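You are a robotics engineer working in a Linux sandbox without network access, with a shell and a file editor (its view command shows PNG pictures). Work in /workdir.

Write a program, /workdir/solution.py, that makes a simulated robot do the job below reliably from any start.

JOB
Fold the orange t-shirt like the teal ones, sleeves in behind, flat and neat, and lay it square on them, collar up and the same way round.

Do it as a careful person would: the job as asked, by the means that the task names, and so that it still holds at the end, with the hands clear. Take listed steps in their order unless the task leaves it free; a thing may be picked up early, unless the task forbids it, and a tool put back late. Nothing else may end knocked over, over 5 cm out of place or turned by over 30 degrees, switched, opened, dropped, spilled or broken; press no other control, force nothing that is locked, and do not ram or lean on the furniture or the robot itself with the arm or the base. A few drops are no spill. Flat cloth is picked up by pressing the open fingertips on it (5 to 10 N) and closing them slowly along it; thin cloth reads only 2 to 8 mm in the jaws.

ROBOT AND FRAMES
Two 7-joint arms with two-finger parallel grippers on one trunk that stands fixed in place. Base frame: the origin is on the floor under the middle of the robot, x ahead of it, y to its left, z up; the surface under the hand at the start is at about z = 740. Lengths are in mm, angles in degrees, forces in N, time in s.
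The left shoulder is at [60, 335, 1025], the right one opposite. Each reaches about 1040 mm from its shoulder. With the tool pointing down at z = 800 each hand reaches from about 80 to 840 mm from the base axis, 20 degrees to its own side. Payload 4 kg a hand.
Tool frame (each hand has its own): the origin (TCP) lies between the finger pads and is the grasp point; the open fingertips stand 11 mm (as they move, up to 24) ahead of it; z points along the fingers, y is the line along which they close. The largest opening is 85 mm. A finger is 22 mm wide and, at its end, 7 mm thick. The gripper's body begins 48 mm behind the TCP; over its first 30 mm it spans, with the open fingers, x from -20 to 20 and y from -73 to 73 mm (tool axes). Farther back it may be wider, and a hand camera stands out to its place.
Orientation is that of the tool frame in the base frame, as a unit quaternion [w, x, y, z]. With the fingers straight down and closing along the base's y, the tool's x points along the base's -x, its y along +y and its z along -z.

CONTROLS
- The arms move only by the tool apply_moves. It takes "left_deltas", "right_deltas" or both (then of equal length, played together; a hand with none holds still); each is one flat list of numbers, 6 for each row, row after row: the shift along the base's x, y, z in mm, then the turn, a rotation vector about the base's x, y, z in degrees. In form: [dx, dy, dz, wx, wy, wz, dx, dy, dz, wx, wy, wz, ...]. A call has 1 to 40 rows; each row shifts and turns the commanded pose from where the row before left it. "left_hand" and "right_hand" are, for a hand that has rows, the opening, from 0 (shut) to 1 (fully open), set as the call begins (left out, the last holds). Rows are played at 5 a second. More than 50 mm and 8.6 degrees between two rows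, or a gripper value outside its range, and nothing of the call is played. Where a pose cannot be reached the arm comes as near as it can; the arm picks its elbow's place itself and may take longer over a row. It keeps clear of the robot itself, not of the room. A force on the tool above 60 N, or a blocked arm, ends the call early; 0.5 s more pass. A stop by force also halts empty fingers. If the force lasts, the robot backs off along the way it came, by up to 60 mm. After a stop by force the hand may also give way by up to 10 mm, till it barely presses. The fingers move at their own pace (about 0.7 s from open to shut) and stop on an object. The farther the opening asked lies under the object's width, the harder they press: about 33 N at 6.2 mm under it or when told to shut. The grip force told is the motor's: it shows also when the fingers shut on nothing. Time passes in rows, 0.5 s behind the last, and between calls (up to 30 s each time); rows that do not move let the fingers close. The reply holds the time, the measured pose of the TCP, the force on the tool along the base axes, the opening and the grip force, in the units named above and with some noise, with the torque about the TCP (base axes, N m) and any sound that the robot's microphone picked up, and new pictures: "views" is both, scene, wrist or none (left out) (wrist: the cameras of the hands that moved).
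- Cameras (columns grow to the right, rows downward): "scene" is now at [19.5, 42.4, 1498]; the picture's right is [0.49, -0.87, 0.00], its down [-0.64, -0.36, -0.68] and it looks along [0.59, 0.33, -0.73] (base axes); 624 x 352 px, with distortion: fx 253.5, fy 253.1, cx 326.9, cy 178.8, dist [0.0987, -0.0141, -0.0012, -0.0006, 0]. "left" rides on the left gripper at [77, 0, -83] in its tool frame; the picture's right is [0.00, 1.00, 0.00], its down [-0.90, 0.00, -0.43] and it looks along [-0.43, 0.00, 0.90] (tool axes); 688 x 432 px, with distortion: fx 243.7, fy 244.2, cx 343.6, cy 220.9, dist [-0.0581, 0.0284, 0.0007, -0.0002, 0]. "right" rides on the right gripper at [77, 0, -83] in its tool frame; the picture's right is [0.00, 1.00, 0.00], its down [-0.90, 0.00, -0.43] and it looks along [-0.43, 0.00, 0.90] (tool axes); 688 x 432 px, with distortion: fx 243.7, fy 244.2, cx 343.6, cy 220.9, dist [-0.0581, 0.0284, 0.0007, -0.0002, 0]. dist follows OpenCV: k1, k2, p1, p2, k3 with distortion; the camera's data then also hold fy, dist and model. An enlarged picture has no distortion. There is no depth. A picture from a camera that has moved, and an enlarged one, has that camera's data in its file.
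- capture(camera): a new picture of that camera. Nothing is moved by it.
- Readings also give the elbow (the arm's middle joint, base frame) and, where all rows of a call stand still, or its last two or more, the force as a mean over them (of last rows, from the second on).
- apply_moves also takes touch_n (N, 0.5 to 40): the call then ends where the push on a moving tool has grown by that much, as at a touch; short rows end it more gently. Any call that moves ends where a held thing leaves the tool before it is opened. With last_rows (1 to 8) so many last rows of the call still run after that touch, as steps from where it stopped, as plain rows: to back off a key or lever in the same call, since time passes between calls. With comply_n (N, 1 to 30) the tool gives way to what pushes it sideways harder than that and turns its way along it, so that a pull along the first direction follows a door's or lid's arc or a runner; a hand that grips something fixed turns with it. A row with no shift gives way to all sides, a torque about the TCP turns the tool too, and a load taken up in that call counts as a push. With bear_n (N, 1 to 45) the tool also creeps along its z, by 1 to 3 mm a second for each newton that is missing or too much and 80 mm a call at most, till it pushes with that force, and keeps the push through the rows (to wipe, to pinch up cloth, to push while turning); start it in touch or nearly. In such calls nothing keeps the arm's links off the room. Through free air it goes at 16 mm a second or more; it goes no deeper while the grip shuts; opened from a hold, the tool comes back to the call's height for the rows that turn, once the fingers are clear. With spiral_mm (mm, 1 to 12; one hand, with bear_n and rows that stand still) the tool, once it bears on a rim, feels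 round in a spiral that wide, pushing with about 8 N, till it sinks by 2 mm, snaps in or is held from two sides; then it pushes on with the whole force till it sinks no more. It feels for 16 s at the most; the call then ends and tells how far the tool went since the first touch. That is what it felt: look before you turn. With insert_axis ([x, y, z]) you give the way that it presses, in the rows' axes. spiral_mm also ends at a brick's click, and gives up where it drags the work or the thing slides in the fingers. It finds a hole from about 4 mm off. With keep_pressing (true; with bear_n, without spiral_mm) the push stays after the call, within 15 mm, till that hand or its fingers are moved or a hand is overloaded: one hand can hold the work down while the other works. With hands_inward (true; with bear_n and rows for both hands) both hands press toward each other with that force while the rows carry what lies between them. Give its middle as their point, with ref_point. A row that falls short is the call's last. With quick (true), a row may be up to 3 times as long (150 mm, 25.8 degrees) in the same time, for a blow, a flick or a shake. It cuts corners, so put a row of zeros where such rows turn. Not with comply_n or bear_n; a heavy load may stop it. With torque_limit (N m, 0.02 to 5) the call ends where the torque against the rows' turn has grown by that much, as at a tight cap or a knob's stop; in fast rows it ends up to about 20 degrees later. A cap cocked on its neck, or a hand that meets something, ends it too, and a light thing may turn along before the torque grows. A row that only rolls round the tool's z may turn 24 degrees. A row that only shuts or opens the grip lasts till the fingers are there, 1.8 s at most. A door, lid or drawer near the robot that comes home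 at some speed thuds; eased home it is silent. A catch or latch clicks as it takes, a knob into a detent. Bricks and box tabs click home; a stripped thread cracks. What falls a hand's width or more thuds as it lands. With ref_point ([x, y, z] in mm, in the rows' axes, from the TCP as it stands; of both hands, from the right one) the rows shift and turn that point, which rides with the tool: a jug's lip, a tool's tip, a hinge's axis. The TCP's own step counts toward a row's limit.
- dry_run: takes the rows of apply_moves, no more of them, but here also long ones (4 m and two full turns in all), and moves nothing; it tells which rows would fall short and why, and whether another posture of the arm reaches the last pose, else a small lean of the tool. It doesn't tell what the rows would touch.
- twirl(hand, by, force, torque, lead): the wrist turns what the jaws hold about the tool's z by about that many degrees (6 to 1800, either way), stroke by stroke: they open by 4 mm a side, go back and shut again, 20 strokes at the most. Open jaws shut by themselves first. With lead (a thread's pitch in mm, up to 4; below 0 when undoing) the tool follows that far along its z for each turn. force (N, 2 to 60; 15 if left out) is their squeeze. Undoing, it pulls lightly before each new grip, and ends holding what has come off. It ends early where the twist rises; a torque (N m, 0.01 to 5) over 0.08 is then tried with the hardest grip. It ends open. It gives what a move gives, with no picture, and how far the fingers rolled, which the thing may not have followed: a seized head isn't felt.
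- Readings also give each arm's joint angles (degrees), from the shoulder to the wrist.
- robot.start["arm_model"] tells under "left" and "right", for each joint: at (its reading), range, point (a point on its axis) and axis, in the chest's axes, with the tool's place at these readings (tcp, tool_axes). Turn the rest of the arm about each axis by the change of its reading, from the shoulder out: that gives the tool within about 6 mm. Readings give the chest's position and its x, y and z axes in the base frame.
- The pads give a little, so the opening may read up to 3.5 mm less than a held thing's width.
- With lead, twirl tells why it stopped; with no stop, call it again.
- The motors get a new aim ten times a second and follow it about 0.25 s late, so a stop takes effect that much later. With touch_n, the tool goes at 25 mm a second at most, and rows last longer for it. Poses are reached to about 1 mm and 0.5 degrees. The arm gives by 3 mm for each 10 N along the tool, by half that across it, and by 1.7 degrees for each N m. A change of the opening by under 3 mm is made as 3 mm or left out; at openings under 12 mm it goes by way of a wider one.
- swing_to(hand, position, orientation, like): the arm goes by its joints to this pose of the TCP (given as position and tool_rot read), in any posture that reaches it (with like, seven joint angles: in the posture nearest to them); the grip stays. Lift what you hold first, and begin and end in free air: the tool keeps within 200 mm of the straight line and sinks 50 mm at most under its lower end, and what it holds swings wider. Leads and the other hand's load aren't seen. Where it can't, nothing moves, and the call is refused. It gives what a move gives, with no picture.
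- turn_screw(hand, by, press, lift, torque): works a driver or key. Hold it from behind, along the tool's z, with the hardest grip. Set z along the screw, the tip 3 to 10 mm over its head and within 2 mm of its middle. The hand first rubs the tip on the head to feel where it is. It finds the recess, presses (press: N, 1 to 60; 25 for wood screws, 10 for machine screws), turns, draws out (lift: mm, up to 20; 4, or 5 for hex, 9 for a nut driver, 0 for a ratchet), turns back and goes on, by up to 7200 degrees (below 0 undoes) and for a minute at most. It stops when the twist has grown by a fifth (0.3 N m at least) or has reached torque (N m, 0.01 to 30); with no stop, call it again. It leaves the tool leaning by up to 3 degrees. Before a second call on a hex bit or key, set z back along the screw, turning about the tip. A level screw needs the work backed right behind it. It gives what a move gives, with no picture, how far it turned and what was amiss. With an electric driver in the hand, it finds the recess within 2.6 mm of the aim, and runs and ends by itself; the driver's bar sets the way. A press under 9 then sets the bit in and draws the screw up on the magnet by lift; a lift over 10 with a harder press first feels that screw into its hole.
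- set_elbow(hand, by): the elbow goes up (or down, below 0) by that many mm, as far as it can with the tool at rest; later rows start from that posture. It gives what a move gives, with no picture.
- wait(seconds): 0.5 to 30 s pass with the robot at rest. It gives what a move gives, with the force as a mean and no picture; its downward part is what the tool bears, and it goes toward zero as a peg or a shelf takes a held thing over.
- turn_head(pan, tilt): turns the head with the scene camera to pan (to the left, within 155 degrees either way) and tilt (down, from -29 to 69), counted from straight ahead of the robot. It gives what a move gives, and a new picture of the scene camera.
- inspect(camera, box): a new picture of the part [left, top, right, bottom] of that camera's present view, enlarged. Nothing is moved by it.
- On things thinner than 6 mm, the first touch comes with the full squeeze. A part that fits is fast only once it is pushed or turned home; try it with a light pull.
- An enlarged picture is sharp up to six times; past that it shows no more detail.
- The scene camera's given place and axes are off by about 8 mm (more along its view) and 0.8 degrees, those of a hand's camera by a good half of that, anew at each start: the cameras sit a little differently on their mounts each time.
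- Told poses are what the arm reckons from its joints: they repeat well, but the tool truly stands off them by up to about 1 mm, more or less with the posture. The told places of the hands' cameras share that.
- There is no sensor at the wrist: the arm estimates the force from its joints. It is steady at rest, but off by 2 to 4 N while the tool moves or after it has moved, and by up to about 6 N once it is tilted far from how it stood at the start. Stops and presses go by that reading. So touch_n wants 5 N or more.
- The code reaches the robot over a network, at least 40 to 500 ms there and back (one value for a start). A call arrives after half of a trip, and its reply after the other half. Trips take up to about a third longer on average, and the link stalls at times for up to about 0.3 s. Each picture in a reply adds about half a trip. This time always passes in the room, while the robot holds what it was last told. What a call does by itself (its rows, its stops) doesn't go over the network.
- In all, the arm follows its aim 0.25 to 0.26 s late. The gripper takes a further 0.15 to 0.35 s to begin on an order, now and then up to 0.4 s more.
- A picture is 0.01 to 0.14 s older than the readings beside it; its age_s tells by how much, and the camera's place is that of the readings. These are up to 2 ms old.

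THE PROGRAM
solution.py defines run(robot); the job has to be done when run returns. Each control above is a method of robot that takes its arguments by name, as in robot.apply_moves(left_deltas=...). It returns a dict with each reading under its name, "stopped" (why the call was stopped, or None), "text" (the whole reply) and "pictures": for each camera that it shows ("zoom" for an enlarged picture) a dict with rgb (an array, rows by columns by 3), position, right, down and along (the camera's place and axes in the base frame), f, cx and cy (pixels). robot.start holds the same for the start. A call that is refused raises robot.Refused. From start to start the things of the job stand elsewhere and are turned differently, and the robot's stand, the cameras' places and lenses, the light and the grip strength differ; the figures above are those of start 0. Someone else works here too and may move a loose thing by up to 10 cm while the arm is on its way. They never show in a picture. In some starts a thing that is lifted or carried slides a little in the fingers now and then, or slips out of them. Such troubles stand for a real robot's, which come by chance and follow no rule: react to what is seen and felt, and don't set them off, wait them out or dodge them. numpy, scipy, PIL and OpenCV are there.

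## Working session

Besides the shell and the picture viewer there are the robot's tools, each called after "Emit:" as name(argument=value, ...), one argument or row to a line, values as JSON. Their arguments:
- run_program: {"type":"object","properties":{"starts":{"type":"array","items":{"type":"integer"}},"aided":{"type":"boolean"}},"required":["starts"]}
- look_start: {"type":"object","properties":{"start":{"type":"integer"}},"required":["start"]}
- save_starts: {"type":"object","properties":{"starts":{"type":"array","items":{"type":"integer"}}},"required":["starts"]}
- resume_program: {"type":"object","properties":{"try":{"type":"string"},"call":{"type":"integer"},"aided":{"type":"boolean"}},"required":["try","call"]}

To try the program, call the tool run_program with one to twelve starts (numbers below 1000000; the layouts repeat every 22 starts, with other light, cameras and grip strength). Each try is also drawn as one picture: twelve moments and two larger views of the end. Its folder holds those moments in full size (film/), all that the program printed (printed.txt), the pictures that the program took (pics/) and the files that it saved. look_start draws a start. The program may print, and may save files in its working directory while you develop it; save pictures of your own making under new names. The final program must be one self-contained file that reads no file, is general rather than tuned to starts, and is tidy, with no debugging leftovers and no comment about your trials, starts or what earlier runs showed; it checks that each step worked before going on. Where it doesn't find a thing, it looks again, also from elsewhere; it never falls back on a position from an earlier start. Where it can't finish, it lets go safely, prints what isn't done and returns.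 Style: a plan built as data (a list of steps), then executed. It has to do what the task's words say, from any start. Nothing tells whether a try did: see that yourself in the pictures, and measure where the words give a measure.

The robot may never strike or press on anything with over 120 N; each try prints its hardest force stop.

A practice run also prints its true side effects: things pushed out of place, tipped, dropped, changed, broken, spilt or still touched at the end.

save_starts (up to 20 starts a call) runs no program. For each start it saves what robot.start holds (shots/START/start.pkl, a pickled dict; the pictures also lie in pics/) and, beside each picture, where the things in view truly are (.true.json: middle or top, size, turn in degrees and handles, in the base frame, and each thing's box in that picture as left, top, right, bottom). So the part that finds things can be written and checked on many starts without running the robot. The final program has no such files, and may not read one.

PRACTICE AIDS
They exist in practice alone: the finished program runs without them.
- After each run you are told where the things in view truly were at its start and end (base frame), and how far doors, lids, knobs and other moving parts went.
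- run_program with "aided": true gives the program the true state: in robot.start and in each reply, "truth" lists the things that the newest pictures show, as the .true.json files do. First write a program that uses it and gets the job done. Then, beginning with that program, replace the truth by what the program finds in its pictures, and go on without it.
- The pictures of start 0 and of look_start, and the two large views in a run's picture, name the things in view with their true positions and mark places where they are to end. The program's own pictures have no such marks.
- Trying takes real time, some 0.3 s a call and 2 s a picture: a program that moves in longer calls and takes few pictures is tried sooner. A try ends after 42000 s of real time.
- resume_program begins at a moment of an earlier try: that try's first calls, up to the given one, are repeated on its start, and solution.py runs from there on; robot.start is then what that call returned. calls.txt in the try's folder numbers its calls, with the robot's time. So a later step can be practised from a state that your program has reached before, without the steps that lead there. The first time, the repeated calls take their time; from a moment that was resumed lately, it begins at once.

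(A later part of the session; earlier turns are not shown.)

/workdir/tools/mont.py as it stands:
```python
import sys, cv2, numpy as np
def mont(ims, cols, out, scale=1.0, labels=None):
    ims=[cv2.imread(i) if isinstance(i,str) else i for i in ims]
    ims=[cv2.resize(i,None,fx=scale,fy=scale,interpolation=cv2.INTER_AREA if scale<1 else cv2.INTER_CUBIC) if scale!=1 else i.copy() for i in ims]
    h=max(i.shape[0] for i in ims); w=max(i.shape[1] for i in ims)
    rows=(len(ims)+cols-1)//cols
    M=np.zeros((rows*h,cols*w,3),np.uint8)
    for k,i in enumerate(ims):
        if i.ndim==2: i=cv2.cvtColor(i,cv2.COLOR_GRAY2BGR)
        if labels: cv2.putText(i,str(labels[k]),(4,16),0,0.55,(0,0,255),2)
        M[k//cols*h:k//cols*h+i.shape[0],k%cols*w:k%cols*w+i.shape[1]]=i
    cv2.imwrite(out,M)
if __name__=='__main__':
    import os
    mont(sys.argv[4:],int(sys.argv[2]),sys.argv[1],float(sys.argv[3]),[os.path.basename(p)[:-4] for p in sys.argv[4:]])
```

```bash
cd /workdir && cat src/h_run.py src/x_dev.py src/y_exp.py tools/build.sh
```

```text
# ---------------------------------------------------------------- checks

def within_reach(job):
    shirt, tips = job.shirt, farthest_tips(job.shirt)
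    if tips is None or job.pile.outside(shirt.outline).min() < 0 or job.table.outside(shirt.outline).max() > -3:
        return False
    pinches = [tip_pinch(tip, shirt.centre) for tip in tips]
    return all(job.pile.outside(pinch.place) > 40 for pinch in pinches) and handed(pinches)[1] < 1000


def hem_is_free(job):
    pairs = free_pairs(job.shirt)
    return "hem" in pairs and not (len(pairs) > 1 and face_down(job.shirt))


def lies_smooth(job, choices, tolerance, print_share):
    """Whether the shirt lies print up with one of these choices of sides folded; if so, notes how."""
    if len(job.shirt.print) < print_share * PRINT.size.prod() / CELL ** 2:
        return False
    for sides in choices:
        frame, departure = match_outline(job.shirt, folded_outline(sides))
        if departure < tolerance:
            job.frame, job.folded = frame, sides
            return True
    return False


def lies_on_pile(job):
    """Whether the shirt is a rectangle of the pile's size, square on it, with its print where theirs is."""
    shirt, pile = job.shirt, job.pile
    if pile.outside(shirt.outline).max() > 24 or len(shirt.print) < 0.65 * len(job.teal.print):
        return False
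    own, squared = Box.around(shirt.outline), Box.around(shirt.outline, pile.angle)
    teal = morph(shirt.view.sample(shirt.view.colours()["teal"], shirt.places, job.teal.z) > 0.5, cv2.MORPH_OPEN, 2)
    chest = squared.local(shirt.print.mean(0))
    return bool(np.abs(squared.size - pile.size - 5).max() < 25 and abs(wrap(own.angle - pile.angle, 90)) < 9
                and squared.outside(shirt.places[teal]).max(initial=0) < 22 and shirt.area > 0.8 * own.size.prod()
                and abs(chest[0]) < 22 and -50 < chest[1] < -5)


# ---------------------------------------------------------------- the plan

@dataclass(frozen=True)
class Step:
    aim: str
    do: Callable
    done: Callable


SHAKE_OUT = Step("bring the shirt clear of the pile and within reach of both hands", shake_out, within_reach)
PLAN = [
    Step("find the table and the pile", find_pile, lambda job: job.pile_height is not None),
    Step("find the orange shirt", find_shirt, lambda job: job.shirt is not None),
    SHAKE_OUT,
    Step("open it out", open_out, hem_is_free),
    Step("lay it flat, print up", lay_by_hem, lambda job: lies_smooth(job, [()], 30, 0.36)),
    Step("fold one side in behind", fold_first_side, lambda job: lies_smooth(job, [(-1,), (1,)], 26, 0.5)),
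    Step("fold the other side in behind", fold_second_side, lambda job: lies_smooth(job, [(-1, 1)], 18, 0.62)),
    Step("fold it in half and lay it square on the pile", fold_onto_pile, lies_on_pile),
]
TIME_LIMIT, STEP_TIME, MOST_STEPS, MOST_TRIES = 1500, 60, 60, 3


def steps_left(job):
    """The steps after the last one whose aim holds in the latest pictures."""
    judged = len(PLAN) if job.shirt else 1
    return PLAN[next((k for k in range(judged, 0, -1) if PLAN[k - 1].done(job)), 0):]


def let_go(job):
    """Put down whatever the hands hold without dropping it, and draw them back."""
    arms = job.arms
    aloft = [hand for hand in HANDS if arms.holds(hand) and arms.pose(hand)[2] > TABLE_Z + 70]
    if aloft:
        hand = max(aloft, key=lambda hand: SIDE[hand] * arms.pose(hand)[1])
        with contextlib.suppress(Setback, job.robot.Refused):
            arms.grip([OTHER[hand]], 40)
            trail(job, hand)
            return
        with contextlib.suppress(Setback, job.robot.Refused):
            arms.move({hand: [shifted(hand, arms.pose(hand), up=TABLE_Z + 110 - arms.pose(hand)[2])]})
    with contextlib.suppress(Setback, job.robot.Refused):
        if min(arms.width(hand) for hand in HANDS) < FULL_OPENING - 10:
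            arms.release(HANDS, 30)


def run(robot):
    job, left = Job(robot), PLAN
    for _ in range(MOST_STEPS):
        if not left or job.arms.reading["t"] + STEP_TIME * len(left) > TIME_LIMIT:
            break
        step = SHAKE_OUT if job.shirt and job.tries[left[0]] >= MOST_TRIES else left[0]
        if step is SHAKE_OUT:
            job.tries.clear()
        job.tries[step] += 1
        print(f"Step: {step.aim}")
        try:
            step.do(job)
        except (Setback, robot.Refused) as setback:
            print(f"  Setback: {setback}")
            let_go(job)
            job.shirt = None
        left = steps_left(job)
    with contextlib.suppress(Setback, robot.Refused):
        job.arms.travel({hand: overlooking(hand) for hand in HANDS})
    print("Not done: " + "; ".join(step.aim for step in left) if left else "Done: the shirt lies folded on the pile.")
# ---- DEV layer
import time, json, traceback, pickle, sys
np.set_printoptions(precision=1, suppress=True, linewidth=250, legacy="1.25")
T0 = time.time(); STEP = [""]; JOB = []; P = {}; LOOKS = []; GHOST = {}
def log(*a):
    with open("log.txt", "a") as f: _print(*a, file=f)
_print = print
def print(*a): log("PRINT", *a)
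def astray(a, h):
    p = a.pose(h); w = posture(h, p[:3], p[4:])[1]
    return (np.array(a.reading[h + "_elbow"]) - SHOULDER[h])[:2] @ unit(bearing(h, w) - 90 * SIDE[h])
class Halt(Exception): pass
class Spy:
    def __init__(s, robot):
        s.r = robot; s.start = robot.start; s.Refused = robot.Refused; s.n = 0; s.orange = None; s.teal = None; s.last = robot.start; s.note(robot.start)
    def note(s, r):
        for t in r.get("truth") or []:
            if "orange" in t["name"]: s.orange = t
        teal = [t for t in r.get("truth") or [] if "teal" in t["name"]]
        if teal: s.teal = teal
        if "left_position" in r: s.last = r
    def __getattr__(s, name):
        def call(**kw):
            s.n += 1
            if P.get("ghost"): ghost_before(s, kw)
            elif name == "apply_moves" and "views" not in kw and min(s.last[h + "_gripper_width"] for h in HANDS) < 20 and "left_hand" not in kw and "right_hand" not in kw: kw["views"] = "both"
            try: r = getattr(s.r, name)(**kw)
            except s.Refused as e:
                log("REFUSED", name, e); raise
            if P.get("ghost"): ghost_after(r)
            s.note(r); text = ""
            if "left_position" in r and name not in ("capture", "inspect"):
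                a = Arms(s); a.reading = r
                text = " ".join(f"{h[0]}:{np.round(a.pose(h) - [0, 0, 740, 0, 0, 0]).astype(int).tolist()} F{np.round(r[h + '_contact_force']).astype(int).tolist()} w{r[h + '_gripper_width']} j3={r[h + '_joint angles'][2]:.0f} e{astray(a, h):.0f}".replace(", ", ",") for h in HANDS if h + "_deltas" in kw or kw.get("hand") == h)
            rows = len(kw.get("left_deltas") or kw.get("right_deltas") or []) // 6
            if name not in ("capture", "inspect"): log(f"#{s.n} [{time.time() - T0:.0f}s t={r.get('t')}] {name.replace('apply_moves', 'mv')}{rows or ''}", *[k for k in ("bear_n", "touch_n") if k in kw], text, r.get("stopped") or "",
                *[f"{k[:20]}: {str(v)[:110]}" for k, v in r.items() if (len(k) > 22 or "sound" in k) and "allow" not in k])
            return r
        return call
def record(job, s, tag=None):
    rec = dict(step=tag or STEP[0], colour=s.colour, n=job.robot.n, cam=s.view.camera, zoom=dict(s.view.picture), pose=job.arms.pose(s.view.camera), mounts=job.mounts, near=s.centre, truth=job.robot.orange, teal=job.robot.teal, z=s.z,
               frame=job.frame and (job.frame.origin, job.frame.angle), pile=job.pile and (job.pile.origin, job.pile.angle, job.pile.size), table=(job.table.origin, job.table.angle, job.table.size))
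    LOOKS.append(1); pickle.dump(rec, open(f"look{len(LOOKS):02d}.pkl", "wb"))
    log("LOOK", len(LOOKS), s.colour, s.centre, s.area, len(s.print), job.robot.orange if s.colour == "orange" else job.robot.teal)
def hook(owner, name, after):
    f = owner[name] if isinstance(owner, dict) else getattr(owner, name)
    def g(*a, **k):
        r = f(*a, **k); after(r, *a, **k); return r
    owner.__setitem__(name, g) if isinstance(owner, dict) else setattr(owner, name, g)
hook(Job, "__init__", lambda r, job, robot: JOB.insert(0, job))
hook(Job, "look", lambda s, job, *a, **k: record(job, s))
hook(Sighting, "drift", lambda r, s, v: log("drift", s.colour, *r))
hook(globals(), "plan_laying", lambda r, *a: log("site", r.site.origin.round(), r.site.angle, r.angle, "%.1f" % r.cost))
hook(globals(), "plan_first_side", lambda r, job, side, hands: setattr(r, "side", side))
hook(globals(), "match_outline", lambda r, s, o: r[1] < 45 and log("CHECK", np.ptp(o[:, 0]).round(), round(r[1]), len(s.print), r[0].local(s.print.mean(0))))
hook(globals(), "free_pairs", lambda r, s: log("free", list(r), s.area >= 65000 and (round(fit_shirt(s).misfit, 2), face_down(s))))
hook(globals(), "pinch_poses", lambda r, p: sys._getframe(2).f_code.co_name == "take" and log("pinch cost %.1f" % r[1]))
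def named(step):
    def do(job):
        STEP[0] = step.do.__name__; log("==", STEP[0])
        if job.arms.reading["t"] > P.get("cap", 9999): raise Halt("time cap")
        TRACE.append(STEP[0].replace("fold_", "").replace("_side", "").replace("_out", "").replace("lay_by_", "").replace("find_", "?"))
        try: step.do(job)
        except Setback as e: TRACE.append(f"!({str(e)[:50]})"); raise
        if STEP[0] == "find_pile": log("PILE", job.table, job.pile, job.pile_height)
        if STEP[0] in AFTER: AFTER[STEP[0]](job)
    return replace(step, do=do)
TRACE = []; AFTER = {}
_k = PLAN.index(SHAKE_OUT); PLAN = [named(s) for s in PLAN]; SHAKE_OUT = PLAN[_k]
# ghost cloth
def ghost_before(spy, kw):
    kw.pop("bear_n", None)
    if kw.pop("touch_n", None):
        kw.pop("last_rows"); n = max(int(((445 if STEP[0] == "open_out" else 290) - JOB[0].arms.span()) / 10), 1)
        for h in HANDS: kw[h + "_deltas"] = kw[h + "_deltas"][:6 * n]
def ghost_after(r):
    for h in HANDS:
        if r.get(h + "_gripper_width", 9) < 4: r[h + "_gripper_width"] = 4.5
    for cam, p in r.get("pictures", {}).items() if GHOST else ():
        cam = GHOST["cam"] = GHOST["cam"] if cam == "zoom" else cam
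        v = View(cam, p, JOB[0].mounts[cam]); im = v.rgb.copy(); c = v.colours()
        if c["bare"].any(): im[morph(hull(largest(c["orange"])), cv2.MORPH_DILATE, 6)] = np.median(im[c["bare"]], 0)
        for poly, col in ((GHOST["poly"], (200, 140, 30)), (GHOST["print"], (60, 80, 150))): cv2.fillPoly(im, [np.int32(v.project(along_outline(poly, 10), GHOST["z"]))], col)
        p["rgb"] = im
def install_ghost():
    las, move = Job.look_at_shirt, Arms.move
    def look_at_shirt(job, near, distance=530, yaw=None):
        k, side = STEP[0], getattr(sys._getframe(1).f_locals.get("plan"), "side", 1)
        if k != "find_shirt":
            F, poly, pr = {"open_out": (yaw, np.minimum(SHIRT, [999, 300]) * [1, -1] + [0, 150], np.minimum(PRINT.corners(), [999, 295]) * [1, -1] + [0, 150]),
                "shake_out": (0, [(0, -230), (100, 70), (40, 250), (-70, 150)], [(0, 0), (9, 0), (9, 9)]),
                "lay_by_hem": (yaw, SHIRT - [0, 220], PRINT.corners() - [0, 220]),
                "fold_first_side": ((yaw or 0) - 90 * side, folded_outline([side]) + [70 * side, -210], PRINT.corners() + [70 * side, -210]),
                "fold_second_side": ((yaw or 0) - 90, folded_outline([-1, 1]) * [1.05, 1] - [0, 215], PRINT.corners() - [0, 215]),
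                "fold_onto_pile": (yaw, [(-95, -112), (95, -112), (95, 112), (-95, 112)], PRINT.corners() - [0, 325])}[k]
            F = Frame(np.array(near), F); GHOST.update(poly=F.world(poly), print=F.world(pr), z=792 if k == "fold_onto_pile" else 744, cam="left")
        las(job, near, distance, yaw)
    def clamp(arms, ways, *a, **k):
        pile = JOB[0].pile
        return move(arms, {h: [p if pile and pile.outside(p[:2]) < 20 else np.maximum(p, [-9e3, -9e3, TABLE_Z + 90, -9e3, -9e3, -9e3]) for p in w] for h, w in ways.items()}, *a, **k)
    Job.look_at_shirt = look_at_shirt
    if P["ghost"] == 1: Arms.move = clamp
_run = run
def run(robot):
    robot = Spy(robot); GHOST.clear(); TRACE.clear()
    if VARIANTS: P.update(VARIANTS[min(VARIANTS, key=lambda k: abs(PANS[k] - robot.start["head pan, tilt"][0]))])
    log(P); globals().update({k: v for k, v in P.items() if k.isupper()})
    if P.get("ghost") and not P.get("installed"): install_ghost(); P["installed"] = 1
    try: _run(robot)
    except Exception as e:
        log(traceback.format_exc()); TRACE.append(repr(e)[:100])
    _print("t", robot.last["t"], "real", int(time.time() - T0), *TRACE[2:])
PANS = [29.3, -27.5, -4.9, -48.7, 10.5, 0.4, -20.5, -4.2, -1.2, -31.9, 4.8, -25.6, -5.3, 14.7, -34.7, 11.7, -25.4, -7.0, -21.1, 5.6, -22.2, 6.8]
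VARIANTS = {}
P.update(cap=290)
VARIANTS = {k: {} for k in range(22)}
VARIANTS[2] = dict(SECOND_UP=[(0.08, 0.28), (0.42, 0.75), (0.85, 1.12), (0.85, 1.12)])
VARIANTS[4] = dict(HALF_DOWN=[(256, 240, 0), (228, 212, 0), (126, 135, 0), (54, 55, 0), (24, 11, 0)], HALF_SWEEP=12)
VARIANTS[5] = dict(HALF_UP=[(0, 60), (60, 280)])
VARIANTS[6] = dict(HALF_INSET=34, HALF_OPENING=44)
VARIANTS[13] = dict(FOLD_LINE=(70, 82))
#!/bin/sh
# build.sh dev | final
cd /workdir
if [ "$1" = final ]; then cat src/[a-w]_*.py > solution.py; else cat src/[a-z]_*.py > solution.py; fi
python3 -m py_compile solution.py && wc -l solution.py
```

```bash
cd /workdir && cat tools/ends.py tools/looks.py tools/strips.py && python3 tools/ends.py 017
```

```text
"""last look of each run over the pile"""
exec(open('/workdir/tools/looks.py').read().split("if __name__")[0])
ims=[];L=[]
for d in sorted((os.path.basename(p) for a in sys.argv[1:] for p in glob.glob(f'/workdir/runs/{a}*')),key=lambda d:int(d.split('start')[1])):
  for r in recs(d):
    T=Box(np.array(r['pile'][0]),r['pile'][1],np.array([189,229.]))
    if T.outside(r['near'])>0 or r['step']=='find_shirt': continue
    s=Sighting(r['zview'],'orange',r['near'],792); o=T.local(s.outline); b=Box.around(s.outline)
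    print(d,r['path'][-6:-4],o.min(0),o.max(0),'size',np.sort(b.size),'turn %.0f fill %.2f'%(wrap(b.angle-T.angle,90),s.area/b.size.prod()),'print',len(s.print),T.local(s.print.mean(0)) if len(s.print) else '',r['truth'] and r['truth']['top_z'])
    ims.append(show(s,792,150,2.2,angle=T.angle,centre=T.origin,polys=[T.corners()],tips=False,outline=False,gain=1.25)); L.append(d.split('start')[1]+' '+r['path'][-6:-4])
mont(ims,min(5,len(ims)),'/workdir/view/b.png',1,L)
exec(open('/workdir/tools/off.py').read())
def rec(p):
    r=pickle.load(open(p,'rb')); r['path']=p
    r['zview']=r['zoom'] and View(r['cam'],r['zoom'],r['mounts'][r['cam']])
    return r
def recs(d,colour='orange'):
    return [r for r in map(rec,sorted(glob.glob(f'/workdir/runs/{d}/look*.pkl'))) if r['colour']==colour]
if __name__=='__main__':
    import argparse
    a=argparse.ArgumentParser(); a.add_argument('runs',nargs='+'); a.add_argument('-c',type=int,default=6); a.add_argument('-s',type=float,default=1.0); a.add_argument('-H',type=int,default=300); a.add_argument('-o',default=''); a.add_argument('-p',action='store_true')
    a=a.parse_args(); ims=[];L=[]
    for d in a.runs:
        for r in recs(d):
            if a.o and not any(r['step'].startswith(o) for o in a.o.split(',')) or not a.o and r['step']=='survey': continue
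            s=Sighting(r['zview'] or r['view'],'orange',r['near']); t=r['truth']
            ims.append(show(s,half=a.H,scale=a.s,marks=t['own_corners'] if t else (),outline=False,tips=not a.p,gain=1.15,centre=Box.around(s.outline).origin)); L.append(r['path'].split('/')[-2].replace('start','')+' '+r['path'][-6:-4]+' '+r['step'][:12])
    mont(ims,a.c,'/workdir/view/a.png',1,L)
exec(open('/workdir/tools/looks.py').read().split("if __name__")[0])
for d in sorted((os.path.basename(p) for p in glob.glob(f'/workdir/runs/{sys.argv[1]}_*')),key=lambda d:int(d.split('start')[1])):
    out=[]
    for r in recs(d):
        t=r['truth']
        if r['step'] in('lay_by_hem','fold_first_side') and t: out.append(f"{r['step']} h{t['top_z']-740:.0f}")
        if r['step']=='fold_second_side':
            s=Sighting(r['zview'],'orange',r['near']); F=Frame(np.array(r['frame'][0]),r['frame'][1])
            try: w=[[int(F.local(s.edge(F.world((0,y)),F.angle+a))[0]) for a in (90,-90)] for y in (25,210,375)]
            except Setback: w=None
            out.append(f"strip {w} "+(f"h{t['top_z']-740:.0f} corners {F.local(np.array(t['own_corners'])[:,:2]).round().astype(int).tolist()}" if t else ''))
    print(d.split('start')[1],*out,[' '.join(l.split()[1:]) for l in open(f'/workdir/runs/{d}/log.txt') if l.startswith('CHECK')])
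017_start0 08 [ -99.5 -109.8] [106.4 113.4] size [206.1 222.8] turn -1 fill 0.87 print 1032 [  1.  -24.2] 820.0
017_start1 08 [-107.4 -107. ] [108.4 113.4] size [214.8 220. ] turn -2 fill 0.84 print 839 [ 11.3 -22.9] 819.0
017_start2 08 [ -95.1 -112.3] [ 98.  116.8] size [193.1 229. ] turn 0 fill 0.89 print 1169 [ 24.7 -22.6] 823.0
017_start3 10 [-111.  -124.7] [ 84.2 111.1] size [200.  218.9] turn 12 fill 0.83 print 812 [  0.4 -41.7] 830.0
017_start4 08 [ -92.  -117.5] [108.2 112.5] size [199.8 229.5] turn -2 fill 0.85 print 1045 [ 18.9 -27.8] 821.0
017_start5 08 [-105.6 -106.4] [106.4 114.1] size [212.  220.5] turn -0 fill 0.85 print 1059 [  5.5 -19.6] 824.0
017_start6 08 [-110.7 -105.7] [100.5 117.8] size [211.5 221.6] turn 1 fill 0.86 print 910 [ 11.5 -20.2] 820.0
017_start9 08 [-106.3 -107.7] [ 99.4 113.7] size [205.6 221.2] turn 0 fill 0.86 print 1014 [ 13.6 -19. ] 822.0
017_start13 08 [ -96.  -110.9] [100.5 117.6] size [196.7 228.1] turn -0 fill 0.87 print 841 [ 12.6 -21.4] 824.0
017_start16 08 [-130.6 -121.9] [ 77.5 104.5] size [189.2 220. ] turn 7 fill 0.88 print 1080 [-15.7 -35. ] 824.0
```

View /workdir/view/b.png

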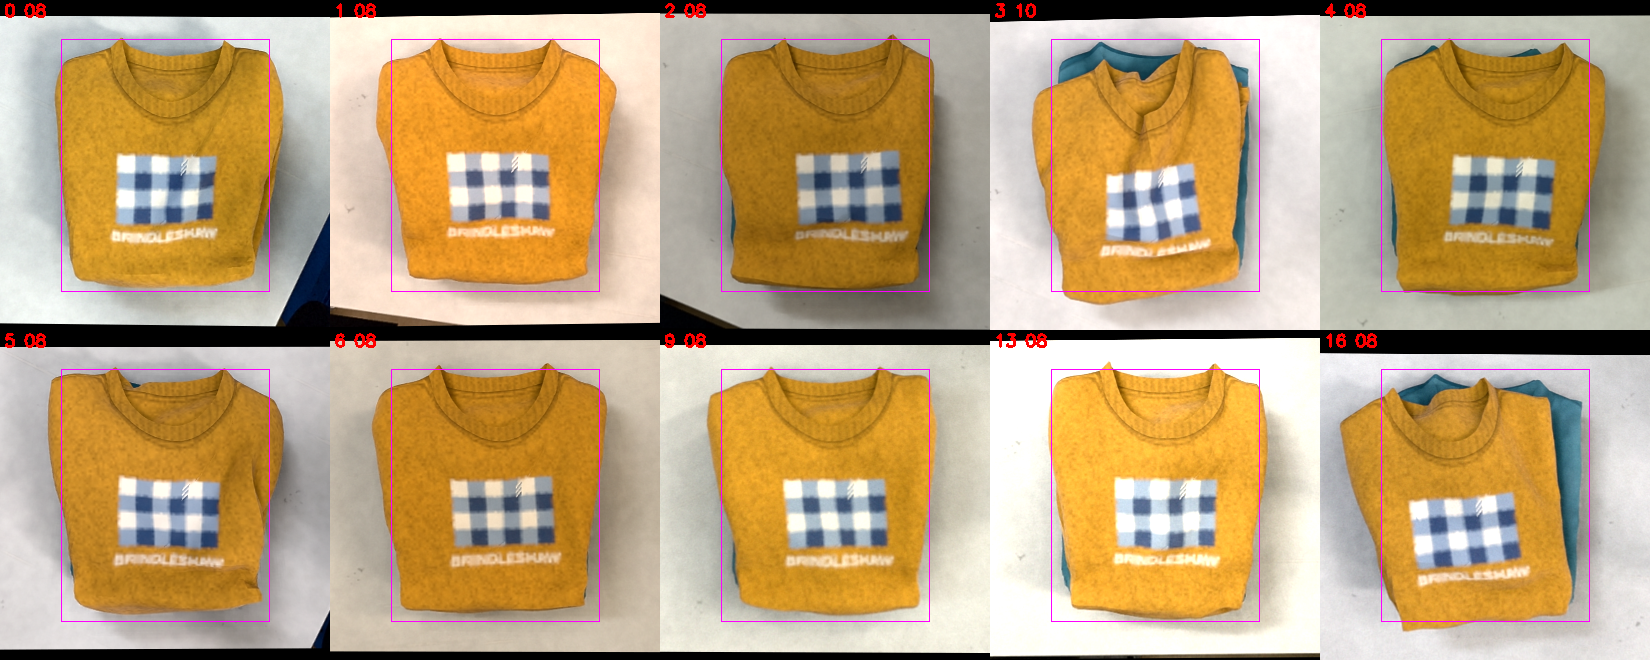

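```bash
cd /workdir && cat tools/rows.py tools/off.py tools/hang.py && python3 tools/strips.py 017 && python3 tools/rows.py 017 0 2 4 13 -s 0.9 -c 7
```

```text
"""one row of looks per run"""
exec(open('/workdir/tools/looks.py').read().split("if __name__")[0])
import argparse
a=argparse.ArgumentParser(); a.add_argument('run'); a.add_argument('starts',nargs='*'); a.add_argument('-s',type=float,default=0.8); a.add_argument('-c',type=int,default=8)
a=a.parse_args(); ims=[];L=[]
for d in [f'{a.run}_start{k}' for k in a.starts] or sorted((os.path.basename(p) for p in glob.glob(f'/workdir/runs/{a.run}_*')),key=lambda d:int(d.split('start')[1])):
    for r in recs(d)[1:]:
        s=Sighting(r['zview'],'orange',r['near']); t=r['truth']
        ims.append(show(s,half=290,scale=a.s,marks=t['own_corners'] if t else (),outline=False,tips=False,gain=1.15,centre=Box.around(s.outline).origin)); L.append(d.split('start')[1]+' '+r['path'][-6:-4]+' '+r['step'][:12])
    while len(ims)%a.c: ims.append(np.zeros((2,2,3),np.uint8)); L.append('')
mont(ims,a.c,'/workdir/view/a.png',1,L)
import sys,glob,time,os,json,pickle
sys.path.insert(0,'/workdir/tools')
from geo import load
from mont import mont
import types
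S=types.ModuleType('S'); sys.modules['S']=S
exec(compile(''.join(open(f).read() for f in sorted(glob.glob('/workdir/src/[a-w]_*.py'))),'/workdir/view/all.py','exec'),S.__dict__)
open('/workdir/view/all.py','w').write(''.join(open(f).read() for f in sorted(glob.glob('/workdir/src/[a-w]_*.py'))))
globals().update({k:v for k,v in S.__dict__.items() if not k.startswith('__')})
np.set_printoptions(precision=1,suppress=True,linewidth=200)
def V(p,m=None,cam=None):
    cam=cam or p[:-4].split('_')[-1]
    return View(cam,load(p),np.zeros(6) if m is None else m[cam])
def show(s,z=744,half=330,scale=1.0,frame=None,marks=(),tips=True,outline=True,angle=0,centre=None,polys=(),gain=1.0):
    """ortho picture of a sighting; `angle` (base heading) is up"""
    F=Frame(np.array(s.centre if centre is None else centre,float),angle); res=2/scale
    st=np.arange(-half,half,res); xy=F.world(np.stack(np.meshgrid(st,-st),-1))
    im=np.ascontiguousarray(np.clip(s.view.sample(s.view.rgb,xy,z)*gain,0,255).astype(np.uint8)[:,:,::-1])
    px=lambda p:np.int32(np.round((F.local(p)*[1,-1]+half)/res))
    if outline: cv2.polylines(im,[px(s.outline)],True,(255,0,0),1)
    if tips:
        for t in s.tips():
            cv2.line(im,tuple(px(t.place)),tuple(px(t.place+22*unit(t.inward))),(0,0,0),1); cv2.putText(im,'%d'%(100*t.cover),tuple(px(t.place-18*unit(t.inward))+[-8,4]),0,0.35,(0,0,0),1)
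    if frame is not None: cv2.polylines(im,[px(frame.world(S.SHIRT))],True,(0,160,0),1)
    for p in polys: cv2.polylines(im,[px(p)],True,(255,0,255),1)
    for k,m in enumerate(marks): cv2.circle(im,tuple(px(np.array(m[:2]))),3,[(0,0,255),(0,0,255),(255,0,255),(255,0,255),(0,255,0)][k%5],-1)
    return im

BIG=Box(np.zeros(2),0,np.array([9000.,9000]))
def Sighting(view,colour,near,z=744,table=BIG): return S.Sighting(view,colour,near,z,table)
"""pictures taken while the strip hangs"""
exec(open('/workdir/tools/off.py').read())
ims=[];L=[]
for k in sys.argv[2:]:
    d=f'/workdir/runs/{sys.argv[1]}_start{k}/'; z=sorted(glob.glob(d+'pics/*zoom.png'))
    steps=[pickle.load(open(p,'rb'))['step'] for p in sorted(glob.glob(d+'look*.pkl'))]
    i=steps.index('fold_onto_pile')+1; a,b=(int(os.path.basename(p)[:3]) for p in z[i:i+2])
    f=[p for p in sorted(glob.glob(d+'pics/*.png')) if a<int(os.path.basename(p)[:3])<b-1][2:]
    for p in f:
        im=cv2.imread(p)
        if 'scene' in p:
            v=V(p); m=np.argwhere(largest(v.colours()['orange'][40:300,150:560])).mean(0).astype(int)+[40,150]
            im=cv2.resize(im[max(m[0]-60,0):m[0]+60,m[1]-60:m[1]+60],(330,330),interpolation=cv2.INTER_CUBIC)
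        else: im=im[60:390,180:510]
        ims.append(im); L.append(k+' '+os.path.basename(p)[:-4])
mont(ims,8,'/workdir/view/a.png',0.75,L)
0 lay_by_hem h31 fold_first_side h22 strip [[-65, 82], [-72, 89], [-74, 93]] h27 corners [[5, 7], [9, 6], [-19, 350], [31, 340]] ['486.0 18 943 [ -1.6 296.3]', '328.0 8 1029 [ 1.5 301.4]', '170.0 7 1106 [ 6.8 305.5]']
1 lay_by_hem h29 fold_first_side h22 strip [[-70, 81], [-74, 86], [-75, 93]] h32 corners [[-8, 3], [5, 7], [-22, 358], [78, 339]] ['486.0 16 726 [ 3.5 293.8]', '328.0 9 794 [ 4.2 299.6]', '170.0 8 927 [ 5. 305.8]']
2 lay_by_hem h34 fold_first_side h26 strip [[-77, 84], [-76, 88], [-75, 88]] h25 corners [[-34, 4], [10, 16], [-28, 353], [65, 344]] ['486.0 16 694 [ 7. 291.6]', '328.0 16 847 [ 15.1 300.4]', '170.0 8 999 [ 19.3 305.2]']
3 lay_by_hem h39 fold_first_side h26 strip [[-68, 83], [-69, 87], [-75, 90]] h28 corners [[13, 14], [8, 0], [-4, 345], [63, 364]] ['486.0 8 903 [ -1.3 294. ]', '328.0 19 975 [ 4.8 300.3]', '170.0 10 952 [ 10.7 307.2]']
4 lay_by_hem h32 fold_first_side h23 strip [[-68, 83], [-68, 86], [-68, 91]] h27 corners [[2, 9], [7, 2], [-4, 346], [73, 354]] ['486.0 8 767 [ 4.4 295.1]', '328.0 13 1049 [ 7.8 304.5]', '170.0 12 1036 [ 11.8 309.1]']
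5 lay_by_hem h30 fold_first_side h20 strip [[-74, 80], [-78, 82], [-86, 87]] h25 corners [[-2, 8], [10, 5], [-19, 349], [76, 342]] ['486.0 17 851 [ -1.5 294.4]', '328.0 9 995 [ -2.1 303.8]', '170.0 12 1130 [ -3.7 309.6]']
6 lay_by_hem h31 fold_first_side h23 strip [[-71, 77], [-76, 83], [-78, 91]] h25 corners [[-7, 8], [-5, 7], [-10, 352], [69, 346]] ['486.0 12 677 [ 5.9 293.8]', '328.0 11 947 [ 7.4 300.4]', '170.0 7 1052 [ 12.8 305.6]']
9 lay_by_hem h26 fold_first_side h21 strip [[-79, 77], [-73, 81], [-75, 87]] h27 corners [[-18, 3], [-5, 12], [-12, 353], [70, 328]] ['486.0 17 917 [ -2.7 296.6]', '328.0 13 943 [ 0.4 301.8]', '170.0 6 1079 [ 4.3 307.9]']
11 lay_by_hem h32 fold_first_side h30 lay_by_hem h32 fold_first_side h31 strip [[-80, 79], [-86, 75], [-92, 73]] h29 corners [[1, 7], [64, 20], [-5, 328], [-58, 352]] ['486.0 15 780 [ 4.9 293.9]', '328.0 27 974 [ -3.3 299.1]', '486.0 27 911 [ 6. 291.9]', '328.0 13 1013 [ 2.3 300.9]', '170.0 12 1042 [ -5.1 304.6]']
13 lay_by_hem h32 fold_first_side h25 strip [[-63, 76], [-69, 81], [-72, 85]] h31 corners [[5, 7], [6, 8], [72, 348], [17, 357]] ['486.0 15 692 [ 4.9 292.1]', '325.0 11 888 [ 5.9 300.5]', '164.0 6 908 [ 8.1 304.5]']
16 lay_by_hem h31 fold_first_side h24 strip [[-79, 70], [-82, 72], [-87, 76]] h26 corners [[-11, 0], [-4, 16], [-55, 356], [9, 326]] ['486.0 16 785 [ 3.5 296.4]', '328.0 25 979 [ -5.4 302.2]', '170.0 11 1137 [-11.9 311.9]']
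20 lay_by_hem h37 ['486.0 38 721 [ -7.9 291.8]']
```

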